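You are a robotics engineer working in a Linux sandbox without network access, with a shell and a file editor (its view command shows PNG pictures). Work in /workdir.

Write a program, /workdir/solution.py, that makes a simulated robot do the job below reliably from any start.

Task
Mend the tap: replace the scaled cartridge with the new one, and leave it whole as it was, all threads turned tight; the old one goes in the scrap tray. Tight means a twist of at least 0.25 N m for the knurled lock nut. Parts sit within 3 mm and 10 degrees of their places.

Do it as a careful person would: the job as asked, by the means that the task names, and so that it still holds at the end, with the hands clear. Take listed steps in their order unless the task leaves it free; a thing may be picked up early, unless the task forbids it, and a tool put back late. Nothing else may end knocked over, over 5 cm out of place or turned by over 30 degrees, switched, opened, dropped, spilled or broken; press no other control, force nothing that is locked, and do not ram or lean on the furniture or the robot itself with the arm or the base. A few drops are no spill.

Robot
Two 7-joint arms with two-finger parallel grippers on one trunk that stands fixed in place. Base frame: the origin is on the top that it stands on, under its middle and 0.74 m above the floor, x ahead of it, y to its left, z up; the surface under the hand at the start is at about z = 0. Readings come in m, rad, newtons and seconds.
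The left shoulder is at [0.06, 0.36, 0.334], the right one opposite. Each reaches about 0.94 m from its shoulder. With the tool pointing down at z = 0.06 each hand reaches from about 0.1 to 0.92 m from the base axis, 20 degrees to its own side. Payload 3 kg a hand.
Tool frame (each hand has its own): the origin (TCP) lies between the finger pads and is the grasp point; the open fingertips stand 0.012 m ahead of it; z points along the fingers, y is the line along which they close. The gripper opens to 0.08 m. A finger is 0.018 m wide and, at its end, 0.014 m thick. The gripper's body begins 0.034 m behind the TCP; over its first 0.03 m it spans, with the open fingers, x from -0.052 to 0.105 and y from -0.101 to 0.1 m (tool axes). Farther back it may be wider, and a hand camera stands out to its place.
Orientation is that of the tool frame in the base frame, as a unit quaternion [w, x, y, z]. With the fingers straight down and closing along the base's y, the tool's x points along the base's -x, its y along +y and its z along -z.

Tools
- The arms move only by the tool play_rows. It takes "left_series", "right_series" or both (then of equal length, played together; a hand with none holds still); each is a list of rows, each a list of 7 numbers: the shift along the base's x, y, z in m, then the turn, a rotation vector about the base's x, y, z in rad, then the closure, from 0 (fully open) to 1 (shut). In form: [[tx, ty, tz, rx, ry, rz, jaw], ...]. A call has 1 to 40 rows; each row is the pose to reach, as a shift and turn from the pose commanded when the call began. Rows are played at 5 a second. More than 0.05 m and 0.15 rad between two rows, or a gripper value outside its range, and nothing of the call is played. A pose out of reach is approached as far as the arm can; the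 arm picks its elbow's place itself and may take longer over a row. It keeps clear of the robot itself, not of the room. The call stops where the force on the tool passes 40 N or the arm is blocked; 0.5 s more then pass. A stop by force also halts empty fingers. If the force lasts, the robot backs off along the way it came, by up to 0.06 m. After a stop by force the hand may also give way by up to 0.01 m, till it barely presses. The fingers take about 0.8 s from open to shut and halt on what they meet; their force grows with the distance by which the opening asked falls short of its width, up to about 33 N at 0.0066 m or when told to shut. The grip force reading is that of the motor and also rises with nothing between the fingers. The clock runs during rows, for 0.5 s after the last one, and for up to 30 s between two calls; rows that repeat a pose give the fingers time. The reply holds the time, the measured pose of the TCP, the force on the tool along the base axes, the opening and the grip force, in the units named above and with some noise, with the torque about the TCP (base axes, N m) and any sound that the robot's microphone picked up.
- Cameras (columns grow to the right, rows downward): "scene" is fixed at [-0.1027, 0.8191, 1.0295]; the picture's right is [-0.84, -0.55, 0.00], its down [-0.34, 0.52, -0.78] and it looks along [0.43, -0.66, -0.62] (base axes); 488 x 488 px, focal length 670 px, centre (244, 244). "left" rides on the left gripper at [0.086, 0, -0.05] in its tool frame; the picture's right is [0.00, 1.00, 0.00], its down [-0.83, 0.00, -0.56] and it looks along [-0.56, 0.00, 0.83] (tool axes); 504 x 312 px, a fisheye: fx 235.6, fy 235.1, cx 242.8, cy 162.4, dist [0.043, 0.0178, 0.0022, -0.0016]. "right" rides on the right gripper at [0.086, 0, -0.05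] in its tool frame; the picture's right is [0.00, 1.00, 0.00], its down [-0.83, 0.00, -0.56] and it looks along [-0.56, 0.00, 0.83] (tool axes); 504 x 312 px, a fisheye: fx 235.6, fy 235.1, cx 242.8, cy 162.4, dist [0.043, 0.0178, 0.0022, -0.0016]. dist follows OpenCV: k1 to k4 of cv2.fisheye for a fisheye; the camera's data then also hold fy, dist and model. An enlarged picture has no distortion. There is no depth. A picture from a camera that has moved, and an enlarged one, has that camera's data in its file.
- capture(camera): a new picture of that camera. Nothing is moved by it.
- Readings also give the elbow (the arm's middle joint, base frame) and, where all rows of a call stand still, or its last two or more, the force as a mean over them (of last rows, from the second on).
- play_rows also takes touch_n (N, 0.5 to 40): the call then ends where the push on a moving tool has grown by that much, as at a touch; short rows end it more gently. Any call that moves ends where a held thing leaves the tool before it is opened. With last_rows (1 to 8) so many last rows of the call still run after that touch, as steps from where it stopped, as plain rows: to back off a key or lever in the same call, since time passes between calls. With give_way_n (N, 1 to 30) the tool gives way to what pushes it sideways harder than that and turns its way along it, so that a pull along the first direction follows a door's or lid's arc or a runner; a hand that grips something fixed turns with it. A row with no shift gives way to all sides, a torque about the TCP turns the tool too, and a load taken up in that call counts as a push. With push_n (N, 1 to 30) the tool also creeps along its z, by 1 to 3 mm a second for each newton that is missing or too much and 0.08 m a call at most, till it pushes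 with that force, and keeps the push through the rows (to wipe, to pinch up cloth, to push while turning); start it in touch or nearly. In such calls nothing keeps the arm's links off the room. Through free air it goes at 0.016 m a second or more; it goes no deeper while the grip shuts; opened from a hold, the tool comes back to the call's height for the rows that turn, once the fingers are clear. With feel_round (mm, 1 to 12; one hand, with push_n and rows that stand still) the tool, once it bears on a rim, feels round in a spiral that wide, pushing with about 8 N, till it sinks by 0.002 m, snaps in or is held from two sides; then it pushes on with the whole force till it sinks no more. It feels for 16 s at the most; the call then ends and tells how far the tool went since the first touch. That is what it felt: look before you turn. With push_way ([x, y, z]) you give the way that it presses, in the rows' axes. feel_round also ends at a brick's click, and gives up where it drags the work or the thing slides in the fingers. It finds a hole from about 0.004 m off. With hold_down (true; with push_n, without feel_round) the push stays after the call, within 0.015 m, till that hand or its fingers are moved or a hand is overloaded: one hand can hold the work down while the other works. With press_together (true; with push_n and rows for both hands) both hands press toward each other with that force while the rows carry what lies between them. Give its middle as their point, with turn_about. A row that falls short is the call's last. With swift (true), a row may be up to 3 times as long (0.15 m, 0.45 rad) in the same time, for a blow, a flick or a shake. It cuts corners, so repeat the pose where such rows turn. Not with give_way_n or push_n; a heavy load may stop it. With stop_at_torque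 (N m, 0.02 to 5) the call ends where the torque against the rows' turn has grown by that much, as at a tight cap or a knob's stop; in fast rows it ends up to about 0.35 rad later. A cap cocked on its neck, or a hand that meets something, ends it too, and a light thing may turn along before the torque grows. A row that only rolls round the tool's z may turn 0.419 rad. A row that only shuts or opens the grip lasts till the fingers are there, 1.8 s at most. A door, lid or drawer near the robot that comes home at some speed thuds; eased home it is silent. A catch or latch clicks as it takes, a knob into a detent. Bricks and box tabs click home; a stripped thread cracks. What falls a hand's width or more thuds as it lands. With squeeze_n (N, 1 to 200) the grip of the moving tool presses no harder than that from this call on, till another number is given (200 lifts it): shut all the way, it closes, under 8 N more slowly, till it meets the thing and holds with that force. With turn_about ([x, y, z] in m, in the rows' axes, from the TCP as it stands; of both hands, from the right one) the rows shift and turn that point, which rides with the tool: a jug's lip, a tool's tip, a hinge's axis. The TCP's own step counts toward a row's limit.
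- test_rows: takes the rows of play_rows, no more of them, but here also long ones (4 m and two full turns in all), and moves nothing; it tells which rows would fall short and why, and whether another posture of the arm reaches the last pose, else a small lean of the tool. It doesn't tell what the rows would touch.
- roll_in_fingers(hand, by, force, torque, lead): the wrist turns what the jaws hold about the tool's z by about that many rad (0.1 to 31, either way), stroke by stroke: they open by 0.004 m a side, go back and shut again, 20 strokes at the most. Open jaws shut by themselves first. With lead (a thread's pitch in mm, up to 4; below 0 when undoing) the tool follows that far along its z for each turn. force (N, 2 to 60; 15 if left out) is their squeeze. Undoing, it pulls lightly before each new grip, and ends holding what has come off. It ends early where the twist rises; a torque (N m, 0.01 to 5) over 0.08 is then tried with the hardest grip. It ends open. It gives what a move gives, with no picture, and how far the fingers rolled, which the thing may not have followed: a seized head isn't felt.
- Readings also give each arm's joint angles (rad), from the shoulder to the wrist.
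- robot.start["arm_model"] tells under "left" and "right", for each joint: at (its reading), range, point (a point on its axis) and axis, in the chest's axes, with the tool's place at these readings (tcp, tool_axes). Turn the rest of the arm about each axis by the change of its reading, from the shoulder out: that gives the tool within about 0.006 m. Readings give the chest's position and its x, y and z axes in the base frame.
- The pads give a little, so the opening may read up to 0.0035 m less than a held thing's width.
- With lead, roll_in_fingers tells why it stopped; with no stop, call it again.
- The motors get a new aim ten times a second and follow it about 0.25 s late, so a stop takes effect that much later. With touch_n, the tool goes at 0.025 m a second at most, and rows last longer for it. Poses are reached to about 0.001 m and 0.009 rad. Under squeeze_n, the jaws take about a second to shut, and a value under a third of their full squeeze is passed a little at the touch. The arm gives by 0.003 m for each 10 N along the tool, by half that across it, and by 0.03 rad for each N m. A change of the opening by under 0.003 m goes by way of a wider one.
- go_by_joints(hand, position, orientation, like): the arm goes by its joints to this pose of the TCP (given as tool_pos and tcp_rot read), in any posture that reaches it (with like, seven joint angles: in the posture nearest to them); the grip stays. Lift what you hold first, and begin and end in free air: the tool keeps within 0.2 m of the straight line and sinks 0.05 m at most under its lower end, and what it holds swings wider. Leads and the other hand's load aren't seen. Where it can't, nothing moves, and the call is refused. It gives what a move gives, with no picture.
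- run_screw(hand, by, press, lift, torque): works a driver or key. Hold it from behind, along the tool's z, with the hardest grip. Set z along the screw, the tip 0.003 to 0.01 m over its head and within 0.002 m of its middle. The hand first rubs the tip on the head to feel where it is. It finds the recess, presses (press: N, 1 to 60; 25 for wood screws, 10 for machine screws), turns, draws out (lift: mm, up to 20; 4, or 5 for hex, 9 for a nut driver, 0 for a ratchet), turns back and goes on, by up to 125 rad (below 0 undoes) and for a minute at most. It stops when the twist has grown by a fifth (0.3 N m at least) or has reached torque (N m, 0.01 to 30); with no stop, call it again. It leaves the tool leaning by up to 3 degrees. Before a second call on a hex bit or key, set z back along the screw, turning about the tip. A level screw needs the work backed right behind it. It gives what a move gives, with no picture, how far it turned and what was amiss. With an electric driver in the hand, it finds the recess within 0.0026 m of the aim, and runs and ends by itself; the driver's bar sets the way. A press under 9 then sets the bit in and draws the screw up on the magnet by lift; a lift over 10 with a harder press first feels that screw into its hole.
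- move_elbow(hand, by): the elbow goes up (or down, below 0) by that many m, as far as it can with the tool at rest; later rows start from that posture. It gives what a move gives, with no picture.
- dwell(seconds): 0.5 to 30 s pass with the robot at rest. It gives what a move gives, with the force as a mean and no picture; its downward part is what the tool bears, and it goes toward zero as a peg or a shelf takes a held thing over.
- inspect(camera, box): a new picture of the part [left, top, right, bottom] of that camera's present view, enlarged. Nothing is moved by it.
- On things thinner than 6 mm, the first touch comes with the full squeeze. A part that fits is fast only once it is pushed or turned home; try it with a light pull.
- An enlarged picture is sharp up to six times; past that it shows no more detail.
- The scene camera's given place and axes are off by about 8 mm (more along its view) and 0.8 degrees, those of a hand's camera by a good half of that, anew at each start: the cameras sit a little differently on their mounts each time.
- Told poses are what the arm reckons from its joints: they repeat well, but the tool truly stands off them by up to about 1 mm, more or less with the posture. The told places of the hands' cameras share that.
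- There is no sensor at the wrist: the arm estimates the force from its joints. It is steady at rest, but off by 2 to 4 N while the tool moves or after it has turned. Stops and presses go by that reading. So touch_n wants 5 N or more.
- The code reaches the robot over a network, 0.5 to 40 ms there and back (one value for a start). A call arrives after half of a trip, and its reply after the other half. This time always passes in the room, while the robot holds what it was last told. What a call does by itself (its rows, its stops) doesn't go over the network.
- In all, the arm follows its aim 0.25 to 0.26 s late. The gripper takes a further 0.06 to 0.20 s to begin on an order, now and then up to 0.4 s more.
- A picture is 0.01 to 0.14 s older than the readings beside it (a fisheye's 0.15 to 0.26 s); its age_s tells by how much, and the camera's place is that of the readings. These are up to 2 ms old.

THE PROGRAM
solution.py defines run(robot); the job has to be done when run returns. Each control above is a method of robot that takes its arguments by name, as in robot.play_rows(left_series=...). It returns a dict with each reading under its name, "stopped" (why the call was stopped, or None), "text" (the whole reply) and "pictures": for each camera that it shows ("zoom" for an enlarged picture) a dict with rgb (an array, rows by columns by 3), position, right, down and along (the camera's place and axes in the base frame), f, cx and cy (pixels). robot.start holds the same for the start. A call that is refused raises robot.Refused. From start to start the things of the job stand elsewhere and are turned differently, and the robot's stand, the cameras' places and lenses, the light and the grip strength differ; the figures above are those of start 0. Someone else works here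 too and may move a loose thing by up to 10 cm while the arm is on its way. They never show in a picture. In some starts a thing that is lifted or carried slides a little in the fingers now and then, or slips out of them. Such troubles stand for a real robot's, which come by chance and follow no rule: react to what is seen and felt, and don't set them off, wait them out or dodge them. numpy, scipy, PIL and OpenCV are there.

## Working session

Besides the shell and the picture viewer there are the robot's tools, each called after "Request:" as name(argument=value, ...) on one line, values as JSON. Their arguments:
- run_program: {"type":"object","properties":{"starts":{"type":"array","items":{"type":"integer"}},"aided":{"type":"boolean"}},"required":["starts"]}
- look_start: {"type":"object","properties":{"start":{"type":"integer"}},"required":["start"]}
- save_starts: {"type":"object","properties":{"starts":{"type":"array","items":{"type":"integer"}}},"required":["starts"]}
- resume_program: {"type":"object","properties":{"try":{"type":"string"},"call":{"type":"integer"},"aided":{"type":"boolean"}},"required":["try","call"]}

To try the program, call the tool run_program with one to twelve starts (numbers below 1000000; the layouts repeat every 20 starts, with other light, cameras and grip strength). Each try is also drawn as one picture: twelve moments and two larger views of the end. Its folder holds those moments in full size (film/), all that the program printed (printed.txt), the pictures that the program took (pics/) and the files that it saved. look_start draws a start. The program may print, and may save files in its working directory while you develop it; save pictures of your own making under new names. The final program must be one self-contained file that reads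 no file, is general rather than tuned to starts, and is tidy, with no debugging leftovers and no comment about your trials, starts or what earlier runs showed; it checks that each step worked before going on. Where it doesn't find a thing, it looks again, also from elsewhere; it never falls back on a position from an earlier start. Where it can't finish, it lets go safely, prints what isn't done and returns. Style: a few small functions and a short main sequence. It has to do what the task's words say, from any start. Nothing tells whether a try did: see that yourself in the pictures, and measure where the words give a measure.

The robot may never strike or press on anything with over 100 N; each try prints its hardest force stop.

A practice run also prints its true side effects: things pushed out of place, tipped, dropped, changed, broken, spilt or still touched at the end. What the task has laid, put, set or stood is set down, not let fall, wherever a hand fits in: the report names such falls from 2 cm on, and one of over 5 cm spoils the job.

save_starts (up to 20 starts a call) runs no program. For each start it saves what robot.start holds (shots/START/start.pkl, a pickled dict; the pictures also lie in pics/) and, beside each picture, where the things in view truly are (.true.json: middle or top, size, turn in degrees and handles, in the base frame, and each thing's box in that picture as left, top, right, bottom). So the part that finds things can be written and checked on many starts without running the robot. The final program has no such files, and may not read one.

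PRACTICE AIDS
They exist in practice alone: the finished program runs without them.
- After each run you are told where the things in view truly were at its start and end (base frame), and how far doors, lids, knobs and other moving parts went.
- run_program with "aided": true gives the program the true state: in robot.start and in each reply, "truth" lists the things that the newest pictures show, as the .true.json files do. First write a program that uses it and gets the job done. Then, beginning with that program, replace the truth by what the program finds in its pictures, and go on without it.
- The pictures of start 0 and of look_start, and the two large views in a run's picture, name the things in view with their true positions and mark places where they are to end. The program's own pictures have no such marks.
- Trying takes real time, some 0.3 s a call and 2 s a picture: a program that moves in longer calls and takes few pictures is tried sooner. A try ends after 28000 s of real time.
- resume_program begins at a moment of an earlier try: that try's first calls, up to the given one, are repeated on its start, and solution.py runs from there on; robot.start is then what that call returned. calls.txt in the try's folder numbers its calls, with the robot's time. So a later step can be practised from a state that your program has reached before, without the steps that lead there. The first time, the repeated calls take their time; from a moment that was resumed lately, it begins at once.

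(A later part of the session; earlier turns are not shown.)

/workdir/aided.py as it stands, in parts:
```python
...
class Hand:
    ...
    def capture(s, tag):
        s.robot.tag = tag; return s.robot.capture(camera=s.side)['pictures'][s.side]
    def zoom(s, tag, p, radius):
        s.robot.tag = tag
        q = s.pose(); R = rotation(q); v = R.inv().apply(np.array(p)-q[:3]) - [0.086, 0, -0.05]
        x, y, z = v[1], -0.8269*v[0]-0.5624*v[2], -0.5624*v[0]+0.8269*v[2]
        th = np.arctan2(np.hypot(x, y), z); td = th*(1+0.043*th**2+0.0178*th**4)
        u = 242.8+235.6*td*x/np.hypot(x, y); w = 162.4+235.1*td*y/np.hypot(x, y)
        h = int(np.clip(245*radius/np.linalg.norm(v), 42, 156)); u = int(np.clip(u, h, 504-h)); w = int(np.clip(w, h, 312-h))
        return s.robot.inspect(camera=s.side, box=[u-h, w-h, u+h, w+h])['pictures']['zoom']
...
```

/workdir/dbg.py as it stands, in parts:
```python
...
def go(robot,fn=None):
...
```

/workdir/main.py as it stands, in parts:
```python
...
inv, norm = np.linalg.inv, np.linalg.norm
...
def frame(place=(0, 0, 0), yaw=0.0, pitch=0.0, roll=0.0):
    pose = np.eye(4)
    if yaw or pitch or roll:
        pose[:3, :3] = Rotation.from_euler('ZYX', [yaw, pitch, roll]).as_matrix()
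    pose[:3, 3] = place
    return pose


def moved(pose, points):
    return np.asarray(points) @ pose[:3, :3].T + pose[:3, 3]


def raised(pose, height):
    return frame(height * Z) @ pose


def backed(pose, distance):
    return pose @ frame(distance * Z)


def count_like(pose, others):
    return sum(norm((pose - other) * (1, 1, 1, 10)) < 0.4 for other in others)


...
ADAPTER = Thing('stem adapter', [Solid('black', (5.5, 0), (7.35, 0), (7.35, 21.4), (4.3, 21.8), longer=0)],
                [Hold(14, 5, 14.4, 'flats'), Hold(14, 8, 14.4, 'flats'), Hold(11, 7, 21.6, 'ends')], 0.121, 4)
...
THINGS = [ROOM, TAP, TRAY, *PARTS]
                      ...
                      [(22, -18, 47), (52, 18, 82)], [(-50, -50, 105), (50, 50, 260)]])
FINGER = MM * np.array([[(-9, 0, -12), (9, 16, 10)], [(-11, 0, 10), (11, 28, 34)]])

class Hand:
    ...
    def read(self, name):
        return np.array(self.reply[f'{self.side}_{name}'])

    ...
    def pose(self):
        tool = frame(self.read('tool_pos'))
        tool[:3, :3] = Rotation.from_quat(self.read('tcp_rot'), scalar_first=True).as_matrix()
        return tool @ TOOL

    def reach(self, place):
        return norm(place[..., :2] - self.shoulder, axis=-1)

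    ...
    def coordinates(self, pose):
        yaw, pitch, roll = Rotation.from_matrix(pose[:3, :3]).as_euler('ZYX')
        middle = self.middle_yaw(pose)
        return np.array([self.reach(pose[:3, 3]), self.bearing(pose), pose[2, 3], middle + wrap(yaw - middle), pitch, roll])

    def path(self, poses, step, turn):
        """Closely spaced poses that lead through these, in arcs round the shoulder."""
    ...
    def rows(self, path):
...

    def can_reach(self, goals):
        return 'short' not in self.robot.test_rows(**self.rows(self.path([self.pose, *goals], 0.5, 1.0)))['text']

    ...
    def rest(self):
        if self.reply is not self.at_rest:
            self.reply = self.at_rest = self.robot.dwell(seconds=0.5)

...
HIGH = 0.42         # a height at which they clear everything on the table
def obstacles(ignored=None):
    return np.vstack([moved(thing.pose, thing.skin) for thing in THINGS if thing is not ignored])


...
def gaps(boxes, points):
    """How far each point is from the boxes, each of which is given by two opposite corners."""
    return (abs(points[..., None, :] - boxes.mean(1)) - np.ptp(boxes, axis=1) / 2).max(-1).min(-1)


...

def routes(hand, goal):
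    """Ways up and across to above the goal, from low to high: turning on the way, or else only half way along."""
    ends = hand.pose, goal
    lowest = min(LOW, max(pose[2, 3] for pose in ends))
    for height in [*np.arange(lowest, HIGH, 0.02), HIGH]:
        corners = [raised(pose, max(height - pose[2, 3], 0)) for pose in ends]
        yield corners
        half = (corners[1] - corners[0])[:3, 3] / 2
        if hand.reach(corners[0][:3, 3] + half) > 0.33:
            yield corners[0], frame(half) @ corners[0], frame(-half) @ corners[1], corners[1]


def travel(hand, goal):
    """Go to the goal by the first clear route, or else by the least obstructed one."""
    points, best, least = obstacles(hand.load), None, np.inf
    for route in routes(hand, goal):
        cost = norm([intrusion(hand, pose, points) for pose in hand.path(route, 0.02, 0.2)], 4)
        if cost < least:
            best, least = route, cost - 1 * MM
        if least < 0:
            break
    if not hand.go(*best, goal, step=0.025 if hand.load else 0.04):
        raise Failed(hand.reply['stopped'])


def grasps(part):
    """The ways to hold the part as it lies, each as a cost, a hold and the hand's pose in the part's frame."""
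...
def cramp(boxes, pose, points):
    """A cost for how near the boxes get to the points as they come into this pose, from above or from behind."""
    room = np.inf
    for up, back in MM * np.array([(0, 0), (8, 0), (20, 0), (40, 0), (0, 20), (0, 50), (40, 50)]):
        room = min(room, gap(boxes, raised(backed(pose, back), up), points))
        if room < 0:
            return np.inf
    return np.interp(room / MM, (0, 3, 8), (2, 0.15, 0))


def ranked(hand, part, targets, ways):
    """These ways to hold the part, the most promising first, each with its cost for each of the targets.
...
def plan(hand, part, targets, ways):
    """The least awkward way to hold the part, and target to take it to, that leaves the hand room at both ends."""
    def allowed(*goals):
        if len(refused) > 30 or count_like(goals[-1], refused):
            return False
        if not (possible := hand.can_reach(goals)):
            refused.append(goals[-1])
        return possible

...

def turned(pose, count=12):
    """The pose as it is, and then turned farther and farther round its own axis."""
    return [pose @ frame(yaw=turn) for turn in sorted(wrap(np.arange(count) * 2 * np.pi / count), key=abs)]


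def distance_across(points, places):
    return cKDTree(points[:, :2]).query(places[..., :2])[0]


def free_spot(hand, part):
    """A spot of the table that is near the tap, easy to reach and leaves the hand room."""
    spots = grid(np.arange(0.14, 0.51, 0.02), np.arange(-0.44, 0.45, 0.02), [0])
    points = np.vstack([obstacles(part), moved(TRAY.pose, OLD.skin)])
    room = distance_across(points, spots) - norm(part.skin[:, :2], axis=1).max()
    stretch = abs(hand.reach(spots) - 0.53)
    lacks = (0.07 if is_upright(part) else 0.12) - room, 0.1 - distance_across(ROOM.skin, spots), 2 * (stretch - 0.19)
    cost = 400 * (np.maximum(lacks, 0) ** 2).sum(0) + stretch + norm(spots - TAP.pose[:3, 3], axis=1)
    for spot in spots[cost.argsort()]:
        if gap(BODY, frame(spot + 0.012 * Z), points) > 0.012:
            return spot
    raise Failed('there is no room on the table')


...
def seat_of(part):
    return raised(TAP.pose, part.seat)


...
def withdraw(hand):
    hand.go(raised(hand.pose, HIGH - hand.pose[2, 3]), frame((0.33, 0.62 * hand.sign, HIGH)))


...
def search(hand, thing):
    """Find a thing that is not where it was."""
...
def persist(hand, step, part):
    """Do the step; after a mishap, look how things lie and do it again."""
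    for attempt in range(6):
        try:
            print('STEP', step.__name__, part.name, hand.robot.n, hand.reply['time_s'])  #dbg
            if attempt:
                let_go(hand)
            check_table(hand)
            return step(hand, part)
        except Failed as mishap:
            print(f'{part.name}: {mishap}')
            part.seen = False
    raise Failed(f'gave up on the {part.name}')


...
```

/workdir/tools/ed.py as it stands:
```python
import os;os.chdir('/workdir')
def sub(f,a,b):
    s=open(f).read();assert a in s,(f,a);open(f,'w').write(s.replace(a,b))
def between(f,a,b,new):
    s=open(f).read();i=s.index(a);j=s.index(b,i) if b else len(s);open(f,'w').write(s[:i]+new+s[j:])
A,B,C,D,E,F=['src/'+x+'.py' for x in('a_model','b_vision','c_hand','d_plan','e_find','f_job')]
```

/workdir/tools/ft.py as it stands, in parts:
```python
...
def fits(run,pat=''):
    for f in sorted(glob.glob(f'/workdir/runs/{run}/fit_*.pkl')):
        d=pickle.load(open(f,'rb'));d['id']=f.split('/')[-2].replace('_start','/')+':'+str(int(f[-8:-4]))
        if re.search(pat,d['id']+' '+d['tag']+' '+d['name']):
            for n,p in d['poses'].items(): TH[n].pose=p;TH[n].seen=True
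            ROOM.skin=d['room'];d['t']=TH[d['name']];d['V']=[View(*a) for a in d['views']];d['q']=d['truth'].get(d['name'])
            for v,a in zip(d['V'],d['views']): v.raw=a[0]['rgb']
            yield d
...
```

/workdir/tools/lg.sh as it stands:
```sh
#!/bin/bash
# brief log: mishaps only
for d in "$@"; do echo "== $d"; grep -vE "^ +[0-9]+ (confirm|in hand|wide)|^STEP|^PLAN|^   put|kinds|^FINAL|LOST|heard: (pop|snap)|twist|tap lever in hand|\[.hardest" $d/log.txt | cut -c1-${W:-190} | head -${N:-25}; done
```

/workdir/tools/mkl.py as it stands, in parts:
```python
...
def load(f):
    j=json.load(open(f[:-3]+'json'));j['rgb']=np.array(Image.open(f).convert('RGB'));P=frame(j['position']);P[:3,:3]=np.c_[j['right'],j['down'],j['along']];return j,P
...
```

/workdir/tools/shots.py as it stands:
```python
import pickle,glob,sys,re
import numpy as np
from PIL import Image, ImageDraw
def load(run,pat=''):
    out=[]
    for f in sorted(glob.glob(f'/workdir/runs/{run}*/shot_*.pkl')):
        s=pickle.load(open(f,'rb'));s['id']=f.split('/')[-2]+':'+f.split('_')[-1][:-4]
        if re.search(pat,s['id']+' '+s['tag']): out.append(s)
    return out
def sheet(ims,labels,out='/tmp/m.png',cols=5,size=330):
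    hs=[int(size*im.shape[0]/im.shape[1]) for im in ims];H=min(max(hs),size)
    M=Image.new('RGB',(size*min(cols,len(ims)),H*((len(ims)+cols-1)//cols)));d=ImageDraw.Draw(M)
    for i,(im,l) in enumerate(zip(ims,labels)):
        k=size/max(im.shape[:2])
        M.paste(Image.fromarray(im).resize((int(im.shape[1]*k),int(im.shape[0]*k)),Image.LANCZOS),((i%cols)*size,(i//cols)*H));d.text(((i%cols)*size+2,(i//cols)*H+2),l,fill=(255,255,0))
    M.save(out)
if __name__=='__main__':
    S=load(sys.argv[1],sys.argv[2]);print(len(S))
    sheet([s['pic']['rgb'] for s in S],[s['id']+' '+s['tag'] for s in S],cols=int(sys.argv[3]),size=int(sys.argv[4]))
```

```bash
cd /workdir; W=170 N=40 tools/lg.sh runs/042_*; grep -h "twist (" runs/042*/log.txt
```

```text
== runs/042_start100
CAL [ 0.3247  0.0501 -0.0003  0.0025 -0.0031 -0.0006  0.0114 -0.0105 -0.0015 -0.0018] [0.03 0.31 0.22 0.22 0.13 0.11 0.06 0.11 0.31 0.2 ]
   ~~ 236 331.4 knurled lock nut in hand [  0.8   0.4  11.8 -32.4   0. ] -> [  0.4   0.5  12.2 -32.4   2. ] at [0.324, 0.05, 0.099]
   !! 408 ['left hand would fall short: row 1 (row 1: the arm would meet the other arm; short by 0.011 m and 0.017 rad; another posture of the arm reaches the last pose)'
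   !! 409 ['left hand would fall short: row 2 (row 2: the arm would meet the other arm; short by 0.01 m and 0.017 rad; another posture of the arm reaches the last pose)']
   !! 410 ['left hand would fall short: row 2 (row 2: the arm would meet the other arm; short by 0.02 m and 0.052 rad; another posture of the arm reaches the last pose)']
   !! 411 ['left hand would fall short: row 2 (row 2: the arm would meet the other arm; short by 0.011 m and 0.035 rad; another posture of the arm reaches the last pose)'
   !! 412 ['left hand would fall short: row 3 (row 3: the arm would meet the other arm; short by 0.018 m and 0.087 rad; another posture of the arm reaches the last pose)'
   !! 413 ['left hand would fall short: row 3 (row 3: the arm would meet the other arm; short by 0.02 m and 0.14 rad; another posture of the arm reaches the last pose)']
   !! 414 ['left hand would fall short: row 5, 6 (row 5: the arm would meet the other arm; short by 0.022 m and 0.332 rad; another posture of the arm reaches the last pos
   !! 415 ['left hand would fall short: row 4, 5 (row 4: the arm would meet the other arm; short by 0.02 m and 0.175 rad; another posture of the arm reaches the last pose
   !! 416 ['left hand would fall short: row 5, 6 (row 5: the arm would meet the other arm; short by 0.027 m and 0.332 rad; another posture of the arm reaches the last pos
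   !! 417 ['left hand would fall short: row 4, 5 (row 4: the arm would meet the other arm; short by 0.025 m and 0.244 rad; another posture of the arm reaches the last pos
   !! 418 ['left hand would fall short: row 2, 3 (row 2: the arm would meet the other arm; short by 0.04 m and 0.105 rad; another posture of the arm reaches the last pose
stem adapter: it is not where it was
   ** 604 804.8 stem adapter MOVED [0.34, -0.1, 0.011] -90.0 -> [0.433, -0.08, 0.011] -91.0 tilt 0
TIME 1151 {'play_rows': (375, 725), 'dwell': (91, 79), 'inspect': (160, 184), 'test_rows': (43, 35), 'roll_in_fingers': (2, 30)}
== runs/042_start102
CAL [ 0.3748  0.0998  0.0002 -0.0012  0.0007 -0.001  -0.0065 -0.011   0.0088 -0.0023] [0.16 0.16 0.21 0.2  0.29 0.06 0.23 0.06 0.05 0.35]
   ~~ 208 275.2 knurled lock nut in hand [ -0.6  -0.1  15.8 -41.8   0. ] -> [  1.1   0.1  15.7 -48.2   0. ] at [0.375, 0.1, 0.095]
   !! 434 ['the left tool went since the first touch: [0.0012, 0.0005, -0.0064]', 'stopped in row 5 (left hand): it sank and bears again, or is held from two sides; the c
   !! 587 ['the left tool went since the first touch: [-0.001, 0.0004, -0.0162]', 'stopped in row 5 (left hand): it sank and bears again, or is held from two sides; the c
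TIME 1075 {'play_rows': (367, 685), 'dwell': (82, 75), 'inspect': (149, 178), 'test_rows': (28, 24), 'roll_in_fingers': (2, 29)}
== runs/042_start104
CAL [ 0.3746  0.0998 -0.0004 -0.0006 -0.003  -0.0029 -0.004   0.0005  0.0019 -0.0043] [0.14 0.15 0.11 0.44 0.25 0.14 0.15 0.17 0.26 0.2 ]
   !! 135 ['heard: thud', 'stopped in row 14 (right hand): the held thing left the tool; the commanded pose is now the measured one']
dome cover: stopped in row 14 (right hand): the held thing left the tool; the commanded pose is now the measured one
   ~~ 183 255.9 heat limit ring in hand [-0.6  0.6  9.8 -0.1  0. ] -> [ -0.8  -0.2   9.6 -17.1   1. ] at [0.201, 0.16, 0.022]
   ** 399 540.4 thrust ring MOVED [0.16, 0.08, 0.004] -90.0 -> [0.215, 0.05, 0.004] -87.0 tilt 0
thrust ring: it is not where it was
   ~~ 450 603.4 thrust ring in hand [ -0.1   0.6   8.5 -52.3   0. ] -> [ -0.   -0.1  10.4 -53.1   0. ] at [0.375, 0.1, 0.102]
   !! 594 ["stopped in row 33 (right hand): the arm was blocked (arm near the robot's body); the commanded pose is now the measured one"]
dome cover: stopped in row 33 (right hand): the arm was blocked (arm near the robot's body); the commanded pose is now the measured one
   !! 626 ['right hand out of reach, approached as far as the arm can: row 39 (row 39: the arm would meet the other arm; short by 0.004 m and 0.0 rad)']
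   !! 627 ['right hand out of reach, approached as far as the arm can: row 1 (row 1: the arm would meet the other arm; short by 0.003 m and 0.0 rad)']
   !! 628 ['right hand out of reach, approached as far as the arm can: row 1 (row 1: the arm would meet the other arm; short by 0.003 m and 0.0 rad)']
   !! 629 ['right hand out of reach, approached as far as the arm can: row 1 (row 1: the arm would meet the other arm; short by 0.003 m and 0.0 rad)']
   ~~ 630 893.3 dome cover in hand [  4.6  -0.2  15.6 159.  180. ] -> [   4.8   -0.1   14.8 -179.6   90. ] at [0.174, -0.02, 0.042]
dome cover: it is not where it was
   !! 706 ['stopped in row 8 (right hand): the held thing left the tool; the commanded pose is now the measured one']
dome cover: stopped in row 8 (right hand): the held thing left the tool; the commanded pose is now the measured one
   !! 751 ['stopped in row 16 (right hand): the held thing left the tool; the commanded pose is now the measured one']
dome cover: stopped in row 16 (right hand): the held thing left the tool; the commanded pose is now the measured one
   ~~ 802 1138.4 dome cover in hand [ -3.1  -0.2   5.8 171.7  90. ] -> [  -2.8   -0.     6.5 -150.1    0. ] at [0.2, -0.019, 0.043]
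TIME 1526 {'play_rows': (482, 917), 'dwell': (144, 116), 'inspect': (228, 259), 'test_rows': (54, 53), 'roll_in_fingers': (2, 29)}
== runs/042_start105
CAL [ 0.2743  0.1503 -0.      0.0009 -0.0009  0.0015  0.0078  0.0052 -0.      0.0014] [0.02 0.14 0.09 0.16 0.05 0.1  0.17 0.08 0.07 0.15]
   ~~ 416 591.2 thrust ring in hand [-0.5 -0.6 10.4 -0.5  1. ] -> [ -1.2  -0.1  10.  -23.2   1. ] at [0.276, 0.15, 0.151]
TIME 1201 {'play_rows': (378, 787), 'dwell': (93, 83), 'inspect': (160, 188), 'test_rows': (28, 27), 'roll_in_fingers': (2, 29)}
== runs/042_start55
CAL [ 0.3241 -0.1     0.0001 -0.001  -0.0041 -0.0029 -0.0063  0.0007 -0.0046 -0.003 ] [0.01 0.32 0.29 0.12 0.22 0.12 0.15 0.17 0.1  0.13]
stem adapter: it is not where it was
   !! 601 ['left hand out of reach, approached as far as the arm can: row 3 (row 3: the arm would meet the other arm; short by 0.03 m and 0.0 rad)']
   ** 608 830.0 stem adapter MOVED [0.141, -0.141, 0.011] -90.0 -> [0.083, -0.211, 0.011] -92.0 tilt 0
   !! 615 ['left hand out of reach, approached as far as the arm can: row 3 (row 3: the arm would meet the other arm; short by 0.004 m and 0.0 rad)']
   !! 627 ['left hand would fall short: row 2, 3, 4 (row 2: the arm would meet the other arm; short by 0.034 m and 0.611 rad; another posture of the arm reaches the last 
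   !! 628 ['left hand would fall short: row 2, 3, 4, 5, 6, 7 (row 2: the arm would meet the other arm; short by 0.015 m and 0.698 rad; another posture of the arm reaches 
   !! 629 ['left hand would fall short: row 2, 3, 4 (row 2: the arm would meet the other arm; short by 0.034 m and 0.611 rad; another posture of the arm reaches the last 
   !! 630 ['left hand would fall short: row 2, 3, 4, 5, 6, 7 (row 2: the arm would meet the other arm; short by 0.015 m and 0.733 rad; another posture of the arm reaches 
stem adapter: there is no way to grip it
   !! 646 ['left hand would fall short: row 2, 3, 4 (row 2: the arm would meet the other arm; short by 0.034 m and 0.611 rad; another posture of the arm reaches the last 
   !! 647 ["left hand would fall short: row 2, 3, 4, 5, 6, 7 (row 2: the arm would meet the robot's body; short by 0.018 m and 0.838 rad; another posture of the arm reach
   !! 648 ['left hand would fall short: row 2, 3, 4 (row 2: the arm would meet the other arm; short by 0.034 m and 0.611 rad; another posture of the arm reaches the last 
   !! 649 ["left hand would fall short: row 1, 2, 3, 4, 5, 6, 7 (row 1: the arm would meet the robot's body; short by 0.001 m and 0.052 rad; another posture of the arm re
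stem adapter: there is no way to grip it
   !! 665 ['left hand would fall short: row 2, 3, 4 (row 2: the arm would meet the other arm; short by 0.034 m and 0.611 rad; another posture of the arm reaches the last 
   !! 666 ["left hand would fall short: row 2, 3, 4, 5, 6, 7 (row 2: the arm would meet the robot's body; short by 0.017 m and 0.838 rad; another posture of the arm reach
   !! 667 ['left hand would fall short: row 2, 3, 4 (row 2: the arm would meet the other arm; short by 0.034 m and 0.611 rad; another posture of the arm reaches the last 
   !! 668 ["left hand would fall short: row 2, 3, 4, 5, 6, 7 (row 2: the arm would meet the robot's body; short by 0.018 m and 0.838 rad; another posture of the arm reach
stem adapter: there is no way to grip it
   !! 684 ['left hand would fall short: row 2, 3, 4 (row 2: the arm would meet the other arm; short by 0.033 m and 0.611 rad; another posture of the arm reaches the last 
   !! 685 ["left hand would fall short: row 2, 3, 4, 5, 6, 7 (row 2: the arm would meet the robot's body; short by 0.017 m and 0.82 rad; another posture of the arm reache
   !! 686 ['left hand would fall short: row 2, 3, 4 (row 2: the arm would meet the other arm; short by 0.033 m and 0.611 rad; another posture of the arm reaches the last 
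   !! 687 ["left hand would fall short: row 2, 3, 4, 5, 6, 7 (row 2: the arm would meet the robot's body; short by 0.017 m and 0.82 rad; another posture of the arm reache
stem adapter: there is no way to grip it
   !! 703 ['left hand would fall short: row 2, 3, 4 (row 2: the arm would meet the other arm; short by 0.034 m and 0.611 rad; another posture of the arm reaches the last 
   !! 704 ['left hand would fall short: row 2, 3, 4, 5, 6, 7 (row 2: the arm would meet the other arm; short by 0.017 m and 0.838 rad; another posture of the arm reaches 
   !! 705 ['left hand would fall short: row 2, 3, 4 (row 2: the arm would meet the other arm; short by 0.034 m and 0.611 rad; another posture of the arm reaches the last 
   !! 706 ["left hand would fall short: row 2, 3, 4, 5, 6, 7 (row 2: the arm would meet the robot's body; short by 0.018 m and 0.838 rad; another posture of the arm reach
stem adapter: there is no way to grip it
Stopped: gave up on the stem adapter. Not done: put_on stem adapter, put_on tap lever, check_scrapped scaled cartridge
TIME 1203 {'play_rows': (372, 688), 'dwell': (106, 92), 'inspect': (180, 207), 'test_rows': (50, 69), 'roll_in_fingers': (2, 31)}
   twist ([0.325, 0.05, 0.093], -14.0, 0)
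   twist ([0.325, 0.05, 0.093], -15.0, 0)
   twist ([0.375, 0.1, 0.093], -18.0, 0)
   twist ([0.375, 0.1, 0.093], -19.0, 0)
   twist ([0.375, 0.1, 0.093], -8.0, 0)
   twist ([0.375, 0.1, 0.093], -15.0, 0)
   twist ([0.275, 0.15, 0.093], -2.0, 0)
   twist ([0.275, 0.15, 0.093], -6.0, 0)
   twist ([0.325, -0.1, 0.093], -10.0, 0)
   twist ([0.325, -0.1, 0.093], -9.0, 0)
```

```bash
cd /workdir
cat > solution.py <<'E'
import sys; sys.path[:0]=['/workdir','/workdir/tools']
import dbg,numpy as np,re,os,pickle
from PIL import Image
def exp(M,robot):
    os.environ['Q']='1'
    globals().update({k:v for k,v in vars(M).items() if k!='run' and k[0]!='_'})
    hands=[Hand(robot,s) for s in('left','right')];R={}
    for h in hands:
        withdraw(h)
        h.go(frame((0.33,0.62*h.sign,0.55),h.sign*1.3,-0.7));h.rest()
        Image.fromarray(robot.capture(camera=h.side)['pictures'][h.side]['rgb']).save('side_%s.png'%h.side);print(h.pose.round(2))
        h.go(frame((0.33,0.62*h.sign,HIGH)))
    xs=np.arange(.33,-.01,-.03);ys=np.arange(-.52,.13,.04)
    for h,o in (hands,hands[::-1]):
        h.go(frame((.36,0,HIGH)))
        for k,idle in enumerate([frame((0.33,0.62*o.sign,HIGH)),frame((0.08,0.86*o.sign,.5),o.sign*1.2)]):
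            o.go(idle);print(o.side,o.read('joint angles'),o.read('elbow'),o.reply['stopped'])
            for yaw in (0,1,2):
                for y in ys:
                    P=[frame((x,y*h.sign,.02),-h.sign*yaw*np.pi/2) for x in xs]
                    way=h.path([h.pose,P[0]],.5,1.)[:-1]
                    t=robot.test_rows(**h.rows(way+P))['text'];m=re.search(r'short: row ([\d, ]+)',t)
                    R[h.side,k,yaw,round(y,2)]=([int(i)-len(way) for i in m.group(1).replace(',',' ').split()] if m else [],t)
        withdraw(h);withdraw(o)
    pickle.dump(R,open('reach.pkl','wb'))
def run(robot): dbg.go(robot,exp)
E
```

```text
(no output)
```

Request:
run_program(starts=[55], aided=true)

```text
start 55: the program ran to its end; ended at 58 s after 224 calls; force stops 0; side effects: none; picture: runs/043_start55/film.png
truly, at the start (base frame, m): new cartridge middle [0.229, -0.123, 0.037], turned -17.0 degrees; tap lever middle [0.299, -0.1, 0.14], turned -90.0 degrees; dome cover middle [0.325, -0.1, 0.1], turned -90.0 degrees; scrap top [0.269, -0.325, 0.004], turned -70.0 degrees; leaflet middle [0.548, -0.223, 0.133], turned -86.0 degrees; scrap tray middle [0.269, -0.325, 0.015], turned -70.0 degrees
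truly, at the end (base frame, m): new cartridge middle [0.229, -0.123, 0.037], turned -17.0 degrees; tap lever middle [0.299, -0.1, 0.14], turned -90.0 degrees; dome cover middle [0.325, -0.1, 0.1], turned -90.0 degrees; scrap top [0.269, -0.325, 0.004], turned -70.0 degrees; tool box lid middle [0.614, 0.42, 0.167], turned to -0.0 degrees (shut 0.0, open 105.0)
truly, parts that move: tool box lid turns from 0 (shut) to 105 (open) degrees: -0 at the start, -0 to -0 on the way, -0 at the end
```

```bash
cd /workdir && d=$(ls -d runs/0* | tail -1); echo $d; cut -c1-200 $d/log.txt | head -16; python - $d <<'E'
import pickle,sys,numpy as np
from PIL import Image
d=sys.argv[1]
R=pickle.load(open(d+'/reach.pkl','rb'));ys=np.arange(-.52,.13,.04)
print('least x (cm)  y:',' '.join('%3d'%round(y*100) for y in ys))
for s in('left','right'):
  for yaw in range(3):
    for k in(0,1):
        print('%5s yaw%d idle%d'%(s,yaw,k),' '.join('%3d'%(36-3*min(R[s,k,yaw,round(y,2)][0],default=12)) for y in ys))
Image.fromarray(np.hstack([np.array(Image.open(d+'/side_%s.png'%s))[::-1,::-1] for s in('left','right')])).save('/tmp/m.png')
E
```

```text
runs/043_start55
[[ 0.21 -0.96 -0.17  0.33]
 [ 0.74  0.27 -0.62  0.62]
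 [ 0.64  0.    0.77  0.55]
 [ 0.    0.    0.    1.  ]]
[[ 0.2   0.97 -0.17  0.33]
 [-0.74  0.26  0.62 -0.62]
 [ 0.64 -0.    0.77  0.55]
 [ 0.    0.    0.    1.  ]]
right [-0.52  -0.593 -0.199  2.403 -0.112  1.328 -0.653] [-0.0429 -0.3199  0.6409] None
right [-0.892 -0.227 -0.559  1.847 -0.122  1.487 -0.234] [ 0.0239 -0.3851  0.658 ] None
left [-0.044 -0.712 -0.56   2.391 -0.363  1.393 -0.421] [-0.0948  0.3971  0.6189] None
left [-0.347 -0.387 -0.974  1.838 -0.316  1.534 -0.066] [-0.035  0.398  0.644] None
TIME 211 {'play_rows': (16, 40), 'dwell': (2, 2), 'capture': (2, 3), 'test_rows': (204, 164)}
FINAL {'new cartridge': ([0.229, -0.123, 0.037], -17.0, 0), 'tap lever': ([0.299, -0.1, 0.14], -90.0, 3), 'dome cover': ([0.325, -0.1, 0.1], -90.0, 0), 'leaflet': ([0.548, -0.223, 0.133], -86.0, 0), '
least x (cm)  y: -52 -48 -44 -40 -36 -32 -28 -24 -20 -16 -12  -8  -4   0   4   8  12
 left yaw0 idle0  36  36  36  36  27  27  27  18  18  12   9   9  15  15  15   6   6
 left yaw0 idle1  36  36  36  36  27  27  27  18  18  12   9   9  15  15  15   6   6
 left yaw1 idle0  36  36  36  36  27  27  24  18   0   3   6   6  12  15  12   6   0
 left yaw1 idle1  36  36  36  36  27  27  24  18   0   3   6   6  12  15  12   6   0
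 left yaw2 idle0  36  36  36  36  24  21  21  21  18  12   6   9   9   9   9   6   6
 left yaw2 idle1  36  36  36  36  24  21  21  21  18  12   6   9   9   9   9   6   6
right yaw0 idle0  36  36  36  36  27  27  27  18  18  12   9   9  15  15  15   9   6
right yaw0 idle1  36  36  36  36  27  27  27  18  18  12   9   9  15  15  15   9   6
right yaw1 idle0  36  36  36  36  27  27  24  18   3   3   6   6  15  15  15   6   0
right yaw1 idle1  36  36  36  36  27  27  24  18   0   3   6   6  15  15  15   6   0
right yaw2 idle0  36  36  36  36  24  21  21  21  18  12   6   9   9   9   9   9   6
right yaw2 idle1  36  36  36  36  24  21  21  21  18  12   6   9   9   9   9   9   6
```

View /tmp/m.png

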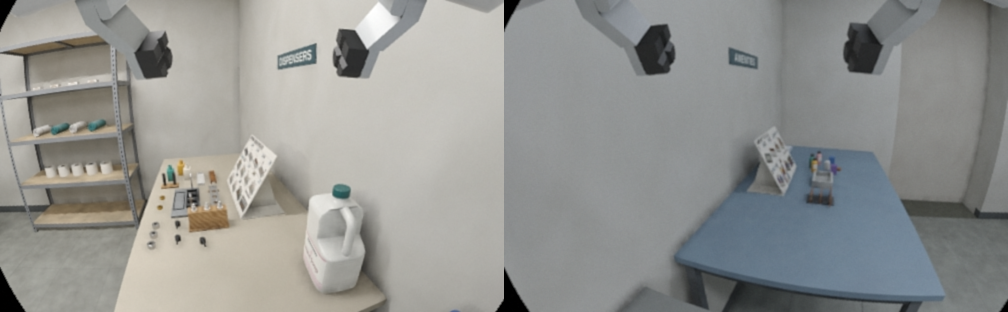

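```bash
cd /workdir && cat tools/sim.py | head -50; cat > /tmp/t.py <<'E'
import sys;sys.path.insert(0,'/workdir/tools')
from ft import *
np.set_printoptions(precision=3)
d=[d for d in fits('042_start55',':62[0-6] examine')][-1];d=next(fits('042_start55',d['id'][-4:]+' examine'))
class R: start={'pictures':{'left':None}}
h=Hand(R,'left');h.reply=d['read'];ADAPTER.pose=d['pose'];print(ADAPTER.pose,[(t.name,t.place) for t in THINGS])
pts=obstacles(ADAPTER)
for costs,boxes,hold,g in ranked(h,ADAPTER,np.array(turned(seat_of(ADAPTER),4)),grasps(ADAPTER)):
    s=ADAPTER.pose@g;c=h.coordinates(s)
    if hold is ADAPTER.holds[0] and abs(c[3]+1.57)<.3 and abs(moved(inv(g),.014*Z)[0])<1e-3:
        q=moved(inv(s),pts);gg=gaps(boxes,q);print(np.degrees(c[3:]).round(),costs.min().round(2),cramp(boxes,s,pts),gg.min().round(4),pts[gg.argmin()])
E
python /tmp/t.py
```

```text
"offline planning over layouts"
import sys;sys.path.insert(0,'/workdir/tools')
from ft import *
L=pickle.load(open('/workdir/tools/layouts.pkl','rb'));base=ROOM.skin.copy()
class R: start={'pictures':{'left':0,'right':0}}
Hand.can_reach=lambda s,way:True
ims=[]
for k in sorted(L):
    if len(sys.argv)>1 and str(k) not in sys.argv[1:]:continue
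    (tap,tray,new),cl=L[k];set_tap(frame(np.round(tap[:3,3]*40)/40));TRAY.pose,NEW.pose=tray,new;ROOM.skin=np.vstack([base,cl])
    if k==15: NEW.pose=frame((.2295,-.1216,0),np.radians(73))
    if k==6: NEW.pose=frame((.0826,.0383,0),np.radians(66))
    hand=min([Hand(R,s) for s in('left','right')],key=awkwardness);t0=time.time();out=[]
    def do(part,targets):
        c=plan(hand,part,targets,grasps(part))
        if not c: out.append(part.name+' NONE');part.pose=targets[0];return
        h,g,t=c
        if tilt_of(g)>.01 or h is not part.holds[0] or abs(moved(inv(g),h.height*MM*Z)[0])>MM or (plan.info[0]<3.2*MM and part not in REVERSIBLE): out.append('%s h%d lean %.0f aside %.0f room %.1f'%(part.name[:6],h.height,np.degrees(tilt_of(g)),moved(inv(g),h.height*MM*Z)[0]/MM,plan.info[0]/MM))
        yaws.append('%.0f>%.0f'%(np.degrees(yaw_of(part.pose@g)),np.degrees(yaw_of(t@g))));part.pose=t
    yaws=[]
    for p in STACK[::-1]: do(p,parking_places(hand,p))
    do(OLD,tray_places(hand))
    im=np.zeros((240,400,3),np.uint8)
    for t in THINGS:
        for p in moved(t.pose,t.skin): cv2.circle(im,(int(200+p[1]*360),int(p[0]*360)),0,(120,120,120) if t is ROOM else (255,255,0) if t in STACK else (255,80,80))
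    cv2.putText(im,'%d %s'%(k,hand.side),(2,12),0,.45,(0,255,0));ims.append(im)
    for p in (NEW,*STACK): do(p,turned(seat_of(p),p.alike or 12))
    print(k,hand.side,'%.0fs'%(time.time()-t0),out,' '.join(yaws).replace('-0','0').replace('0>0','.'),flush=True)
ims+=[ims[0]*0]*(-len(ims)%4)
cv2.imwrite('/tmp/m.png',np.vstack([np.hstack(ims[i:i+4]) for i in range(0,len(ims),4)])[...,::-1])
[[ 0.036 -0.999  0.     0.082]
 [ 0.999  0.036  0.    -0.211]
 [ 0.     0.     1.     0.   ]
 [ 0.     0.     0.     1.   ]] [('robot and clutter', array([0.06 , 0.   , 0.278])), ('tap', array([ 0.324, -0.1  ,  0.044])), ('scrap tray', array([ 0.268, -0.325,  0.015])), ('scaled cartridge', array([ 0.265, -0.325,  0.04 ])), ('new cartridge', array([ 0.322, -0.099,  0.102])), ('thrust ring', array([ 0.323, -0.1  ,  0.102])), ('knurled lock nut', array([ 0.325, -0.1  ,  0.093])), ('heat limit ring', array([ 0.324, -0.1  ,  0.114])), ('dome cover', array([ 0.324, -0.1  ,  0.1  ])), ('stem adapter', array([ 0.082, -0.211,  0.011])), ('tap lever', array([0.334, 0.1  , 0.012]))]
[-92.   0.   0.] 0.14 inf -0.029 [ 0.087 -0.223  0.25 ]
[-92. -10.  -0.] 0.38 inf 0.0008 [ 0.06 -0.22  0.25]
[-92.  10.   0.] 0.38 inf -0.0335 [ 0.08  -0.262  0.24 ]
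[-92. -20.   0.] 0.74 0.0 0.0217 [ 0.06  -0.26   0.092]
[-92.  20.   0.] 0.74 inf -0.0334 [ 0.08  -0.262  0.203]
[-92. -30.   0.] 1.21 0.0 0.0246 [ 0.015 -0.01   0.234]
[-92.  30.   0.] 1.21 inf -0.0314 [ 0.098 -0.268  0.148]
[-92.  40.   0.] 1.82 inf -0.0139 [ 0.098 -0.268  0.092]
[-92.  50.   0.] 2.54 inf -0.0074 [ 0.06  -0.26   0.037]
```

```bash
cd /workdir && python - <<'E'
import json,glob
last=None
for f in sorted(glob.glob('runs/036_start104/pics/*zoom.json')):
    n=int(f.split('/')[-1][:3]);j=json.load(open(f));p=tuple(round(v,2) for v in j['position'])
    if 440<n<680 and p!=last: print(n,p,end='; ')
    last=p
E
echo; grep -nE "^ +(58[0-9]|59[0-9]|6[0-9][0-9]) (examine|wide|confirm dome|in hand)|PLAN dome|^dome|dome cover (LOST|MOVED)" runs/042_start104/log.txt | sed -E 's/ +/ /g' | cut -c1-170
```

```text
443 (0.29, 0.1, 0.21); 446 (0.3, -0.01, 0.42); 455 (0.48, -0.22, 0.42); 460 (0.41, -0.22, 0.13); 476 (0.3, 0.03, 0.42); 484 (0.47, -0.05, 0.32); 487 (0.4, -0.14, 0.32); 490 (0.47, -0.23, 0.32); 494 (0.47, -0.08, 0.38); 497 (0.37, -0.17, 0.28); 500 (0.47, -0.26, 0.22); 505 (0.46, -0.05, 0.07); 515 (0.3, 0.03, 0.42); 523 (0.47, -0.08, 0.38); 526 (0.37, -0.17, 0.22); 529 (0.47, -0.26, 0.22); 536 (0.4, -0.17, 0.16); 549 (0.48, -0.41, 0.11); 558 (0.47, -0.23, 0.22); 561 (0.39, -0.32, 0.22); 564 (0.47, -0.41, 0.22); 571 (0.35, -0.33, 0.07); 587 (0.3, 0.03, 0.42); 595 (0.47, -0.23, 0.24); 598 (0.4, -0.32, 0.24); 601 (0.47, -0.41, 0.25); 604 (0.45, -0.27, 0.22); 607 (0.35, -0.36, 0.22); 611 (0.45, -0.45, 0.22); 616 (0.31, -0.37, 0.07); 628 (0.49, -0.32, 0.14); 638 (0.47, -0.22, 0.22); 641 (0.4, -0.31, 0.22); 644 (0.47, -0.4, 0.22); 651 (0.36, -0.25, 0.07); 669 (0.5, -0.22, 0.15); 678 (0.3, 0.03, 0.42); 
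25:PLAN dome cover 33 round to tilt 0 [ 0.375 0.1 0.11 -0.001 0. 0. ] [ 0.18 0.16 0.036 -0.001 0. 0. ] room 3.3 cost 0.14
29: ** 135 199.3 dome cover LOST [0.375, 0.1, 0.177] -90.0 -> [0.133, 0.226, 0.026] 174.0 tilt 180
30:dome cover: stopped in row 14 (right hand): the held thing left the tool; the commanded pose is now the measured one
179: 589 confirm dome cover 0.36 shift [-0.4 0.1 0. ] yaw 0.0 tilt 180.0 | err [-1.1 0.2 -0.3] yaw 76 tilt 180
182:PLAN dome cover 14 round to tilt 90 [ 0.132 0.224 0.041 1.484 -0.524 0. ] [ 0.19 -0.016 0.027 -0.349 1.048 0. ] room 9.0 cost 12.24
184:dome cover: stopped in row 33 (right hand): the arm was blocked (arm near the robot's body); the commanded pose is now the measured one
191:PLAN dome cover 14 round to tilt 90 [ 0.133 0.224 0.041 1.833 -0.524 -0. ] [ 0.189 -0.02 0.027 0. 1.048 0. ] room 7.6 cost 12.19
192: 616 confirm dome cover 0.25 shift [ 0.2 -1.3 0. ] yaw 0.0 tilt 180.0 | err [-0. -1.9 -0.3] yaw -114 tilt 180
198: 632 in hand dome cover 0.23 shift [-0.7 -0.2 -0.9] yaw -0.2 tilt 90.4 | err [-0.6 -0.1 0.3] yaw -91 tilt 90
201:PLAN dome cover 33 round to tilt 29 [ 0.17 -0.023 0.03 3.051 0.38 -0.309] [ 0.191 -0.026 0.041 3.727 -0.715 0. ] room 11.6 cost 3.39
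202: 651 confirm dome cover 0.16 shift [ 0.7 -1. -0. ] yaw -0.9 tilt 92.6 | err [ 0.9 -0.9 0.2] yaw 93 tilt 90
203:dome cover: it is not where it was
210: 670 wide dome cover 0.32 shift [-204.8 38.3 -1.9] yaw -3.6 tilt 90.0 | err [-177.9 12.8 -0.6] yaw 90 tilt 90
212: 682 wide dome cover 0.34 shift [-1.2 0.1 -1.9] yaw 177.0 tilt 90.0 | err [-1. 0. -0.6] yaw -89 tilt 90
214:PLAN dome cover 33 round to tilt 29 [ 0.167 -0.023 0.029 3.06 0.388 -0.274] [ 0.193 -0.008 0.043 2.053 -0.715 0. ] room 7.0 cost 3.45
215: 696 confirm dome cover 0.15 shift [ 0.8 -0.8 -0. ] yaw -0.7 tilt 92.9 | err [ 1.3 -1. 0.3] yaw -93 tilt 90
217: ** 706 1005.6 dome cover LOST [0.175, -0.023, 0.039] 91.0 -> [0.132, -0.004, 0.026] 43.0 tilt 180
218:dome cover: stopped in row 8 (right hand): the held thing left the tool; the commanded pose is now the measured one
226:PLAN dome cover 14 round to tilt 90 [ 0.134 -0.005 0.041 2.356 -0.524 0. ] [ 0.189 -0.02 0.027 0. 1.048 0. ] room 7.6 cost 12.25
229: ** 751 1067.4 dome cover LOST [0.132, -0.004, 0.038] 43.0 -> [0.216, -0.097, 0.026] 38.0 tilt 90
230:dome cover: stopped in row 16 (right hand): the held thing left the tool; the commanded pose is now the measured one
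240:PLAN dome cover 33 round to tilt 0 [ 0.213 -0.092 0.03 -0.761 -0.504 -0.293] [ 0.204 -0.022 0.031 -0.383 1.047 -0. ] room 6.0 cost 2.64
246:PLAN dome cover 33 round to tilt 0 [ 0.2 -0.019 0.036 -0.383 0. 0. ] [0.375 0.1 0.11 2.617 0. 0. ] room 3.0 cost 0.24
```

```bash
cd /workdir && python - <<'E'
import sys;sys.path.insert(0,'tools')
from ed import *
between(D,'def routes(','def travel(','''def over_tap(pose):
    return frame((TAP.pose - pose)[:3, 3] * (1, 1, 0)) @ pose


def routes(start, goal):
    """Ways up and across to above the goal, from low to high: turning on the way, or else over the tap."""
    for height in [*np.arange(min(LOW, max(start[2, 3], goal[2, 3])), HIGH, 0.02), HIGH]:
        first, last = no_lower(start, height), no_lower(goal, height)
        yield first, last
        yield first, over_tap(first), over_tap(last), last


''')
sub(D,'routes(hand, goal)','routes(hand.pose, goal)')
sub(A,'''def backed(''','''def no_lower(pose, height):
    return raised(pose, max(height - pose[2, 3], 0))


def backed(''')
sub(E,'raised(hand.pose, HIGH - hand.pose[2, 3])','no_lower(hand.pose, HIGH)')
between(D,'    def allowed(','def turned(','''    def allowed(pose):
        if len(refused) > 30 or count_like(pose, refused):
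            return False
        here, entry = no_lower(hand.pose, LOW), no_lower(backed(pose, 0.05), LOW)
        possible = hand.can_reach(here, over_tap(here), over_tap(entry), entry, backed(pose, 0.05), pose)
        if not possible:
            refused.append(pose)
        return possible

    points, refused, best, least = obstacles(part), [], None, np.inf
    for costs, boxes, hold, grasp in ranked(hand, part, np.array(targets), ways):
        if costs.min() >= least:
            break
        start = part.pose @ grasp
        costs += cramp(boxes, start, points)
        for index in (index for index in costs.argsort()[:24] if costs[index] < least):
            end = targets[index] @ grasp
            cost = costs[index] + cramp(boxes, end, points)
            if cost < least and allowed(start) and allowed(end):
                best, least = (hold, grasp, targets[index]), cost - 0.03
                plan.info = min(gap(boxes, p, points) for p in (start, end)), cost  #dbg
    return best


''')
sub(C,'def can_reach(self, goals):','def can_reach(self, *goals):')
sub(D,'''    room = np.inf
    for up, back in''','''    if norm(points[points[:, 0] > 0.21] - moved(pose, WRIST), axis=1).min() < WRIST_ROOM:
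        return np.inf
    room = np.inf
    for up, back in''')
sub(C,'''FINGER = ''','''WRIST, WRIST_ROOM = 0.26 * Z, 0.11  # a ball round the wrist's joints, to be kept off all that isn't the robot
FINGER = ''')
sub(D,"0.1 - distance_across(ROOM.skin, spots)","(0.15 - distance_across(ROOM.skin, spots)) / 2")
sub(F,'for attempt in range(6)','for attempt in range(9)')
E
sed -i 's/lambda s,way:True/lambda s,*way:True/' tools/sim.py; grep -n can_reach tools/simfall.py; timeout 560 python tools/sim.py | cut -c1-200
```

```text
6:Hand.can_reach=lambda s,way:TrueTraceback (most recent call last):
  File "/workdir/tools/sim.py", line 21, in <module>
    for p in STACK[::-1]: do(p,parking_places(hand,p))
                          ~~^^^^^^^^^^^^^^^^^^^^^^^^^^
  File "/workdir/tools/sim.py", line 15, in do
    c=plan(hand,part,targets,grasps(part))
  File "/workdir/main.py", line 645, in plan
    if cost < least and allowed(start) and allowed(end):
                        ~~~~~~~^^^^^^^
  File "/workdir/main.py", line 630, in allowed
    here, entry = no_lower(hand.pose, LOW), no_lower(backed(pose, 0.05), LOW)
                           ^^^^^^^^^
  File "/workdir/main.py", line 416, in pose
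    tool = frame(self.read('tool_pos'))
                 ~~~~~~~~~^^^^^^^^^^^^
  File "/workdir/main.py", line 412, in read
    return np.array(self.reply[f'{self.side}_{name}'])
                    ~~~~~~~~~~^^^^^^^^^^^^^^^^^^^^^^^
KeyError: 'left_tool_pos'
```

View /tmp/m.png

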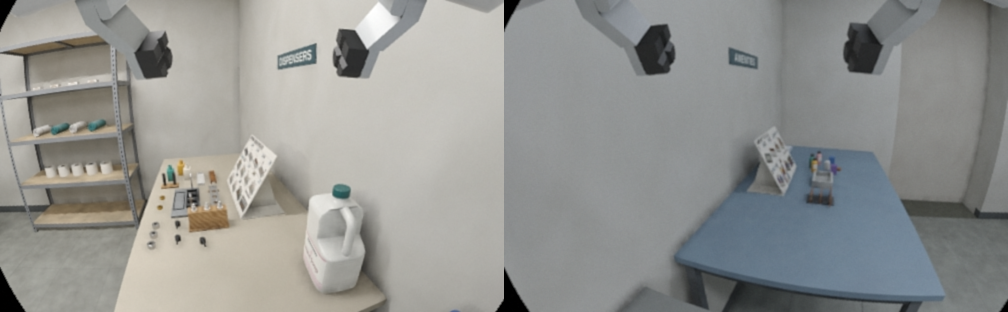

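```bash
cd /workdir && sed -i 's/^Hand.can_reach=.*/Hand.can_reach=lambda s,*way:True;Hand.pose=frame((.3,0,.4))/' tools/sim.py tools/simfall.py; timeout 560 python tools/sim.py | cut -c1-200
```

```text
0 left 19s [] . . . . . . . -46>0 . . . . . .
1 right 16s [] . . . . . . . -45>0 . . . . . .
2 left 16s [] . . . . . . . -33>0 . . . . . .
3 right 17s [] . . . . . . . 105>0 . . . . . .
4 right 16s [] . . . . . . . 17>90 . . . . . .
5 right 18s [] . . . . . . . 55>0 . . . . . .
6 right 17s ['new ca h47 lean 20 aside 0 room 2.5'] . . . . . . . 66>0 . . . . . .
7 right 15s [] . . . . . . . 107>180 . . . . . .
8 right 18s [] . . . . . . . 110>180 . . . . . .
9 right 17s [] . . . . . . . -118>0 . . . . . .
11 right 21s [] . . . . . . . 6. . . . . . .
12 right 20s ['new ca h69 lean 10 aside 0 room 3.1'] . . . . . . . 33>0 . . . . . .
14 right 20s [] . . . . . . . 97>180 . . . . . .
15 left 17s ['new ca h65 lean 0 aside -4 room 2.2'] . . . . . 15>45 0>-30 -107>180 45>15 . . . . .
16 right 18s [] . . . . . . . 5. . . . . . .
18 right 17s [] . . . . . . . 112>180 . . . . . .
19 right 18s [] . . . . . . . 123>180 . . . . . .
```

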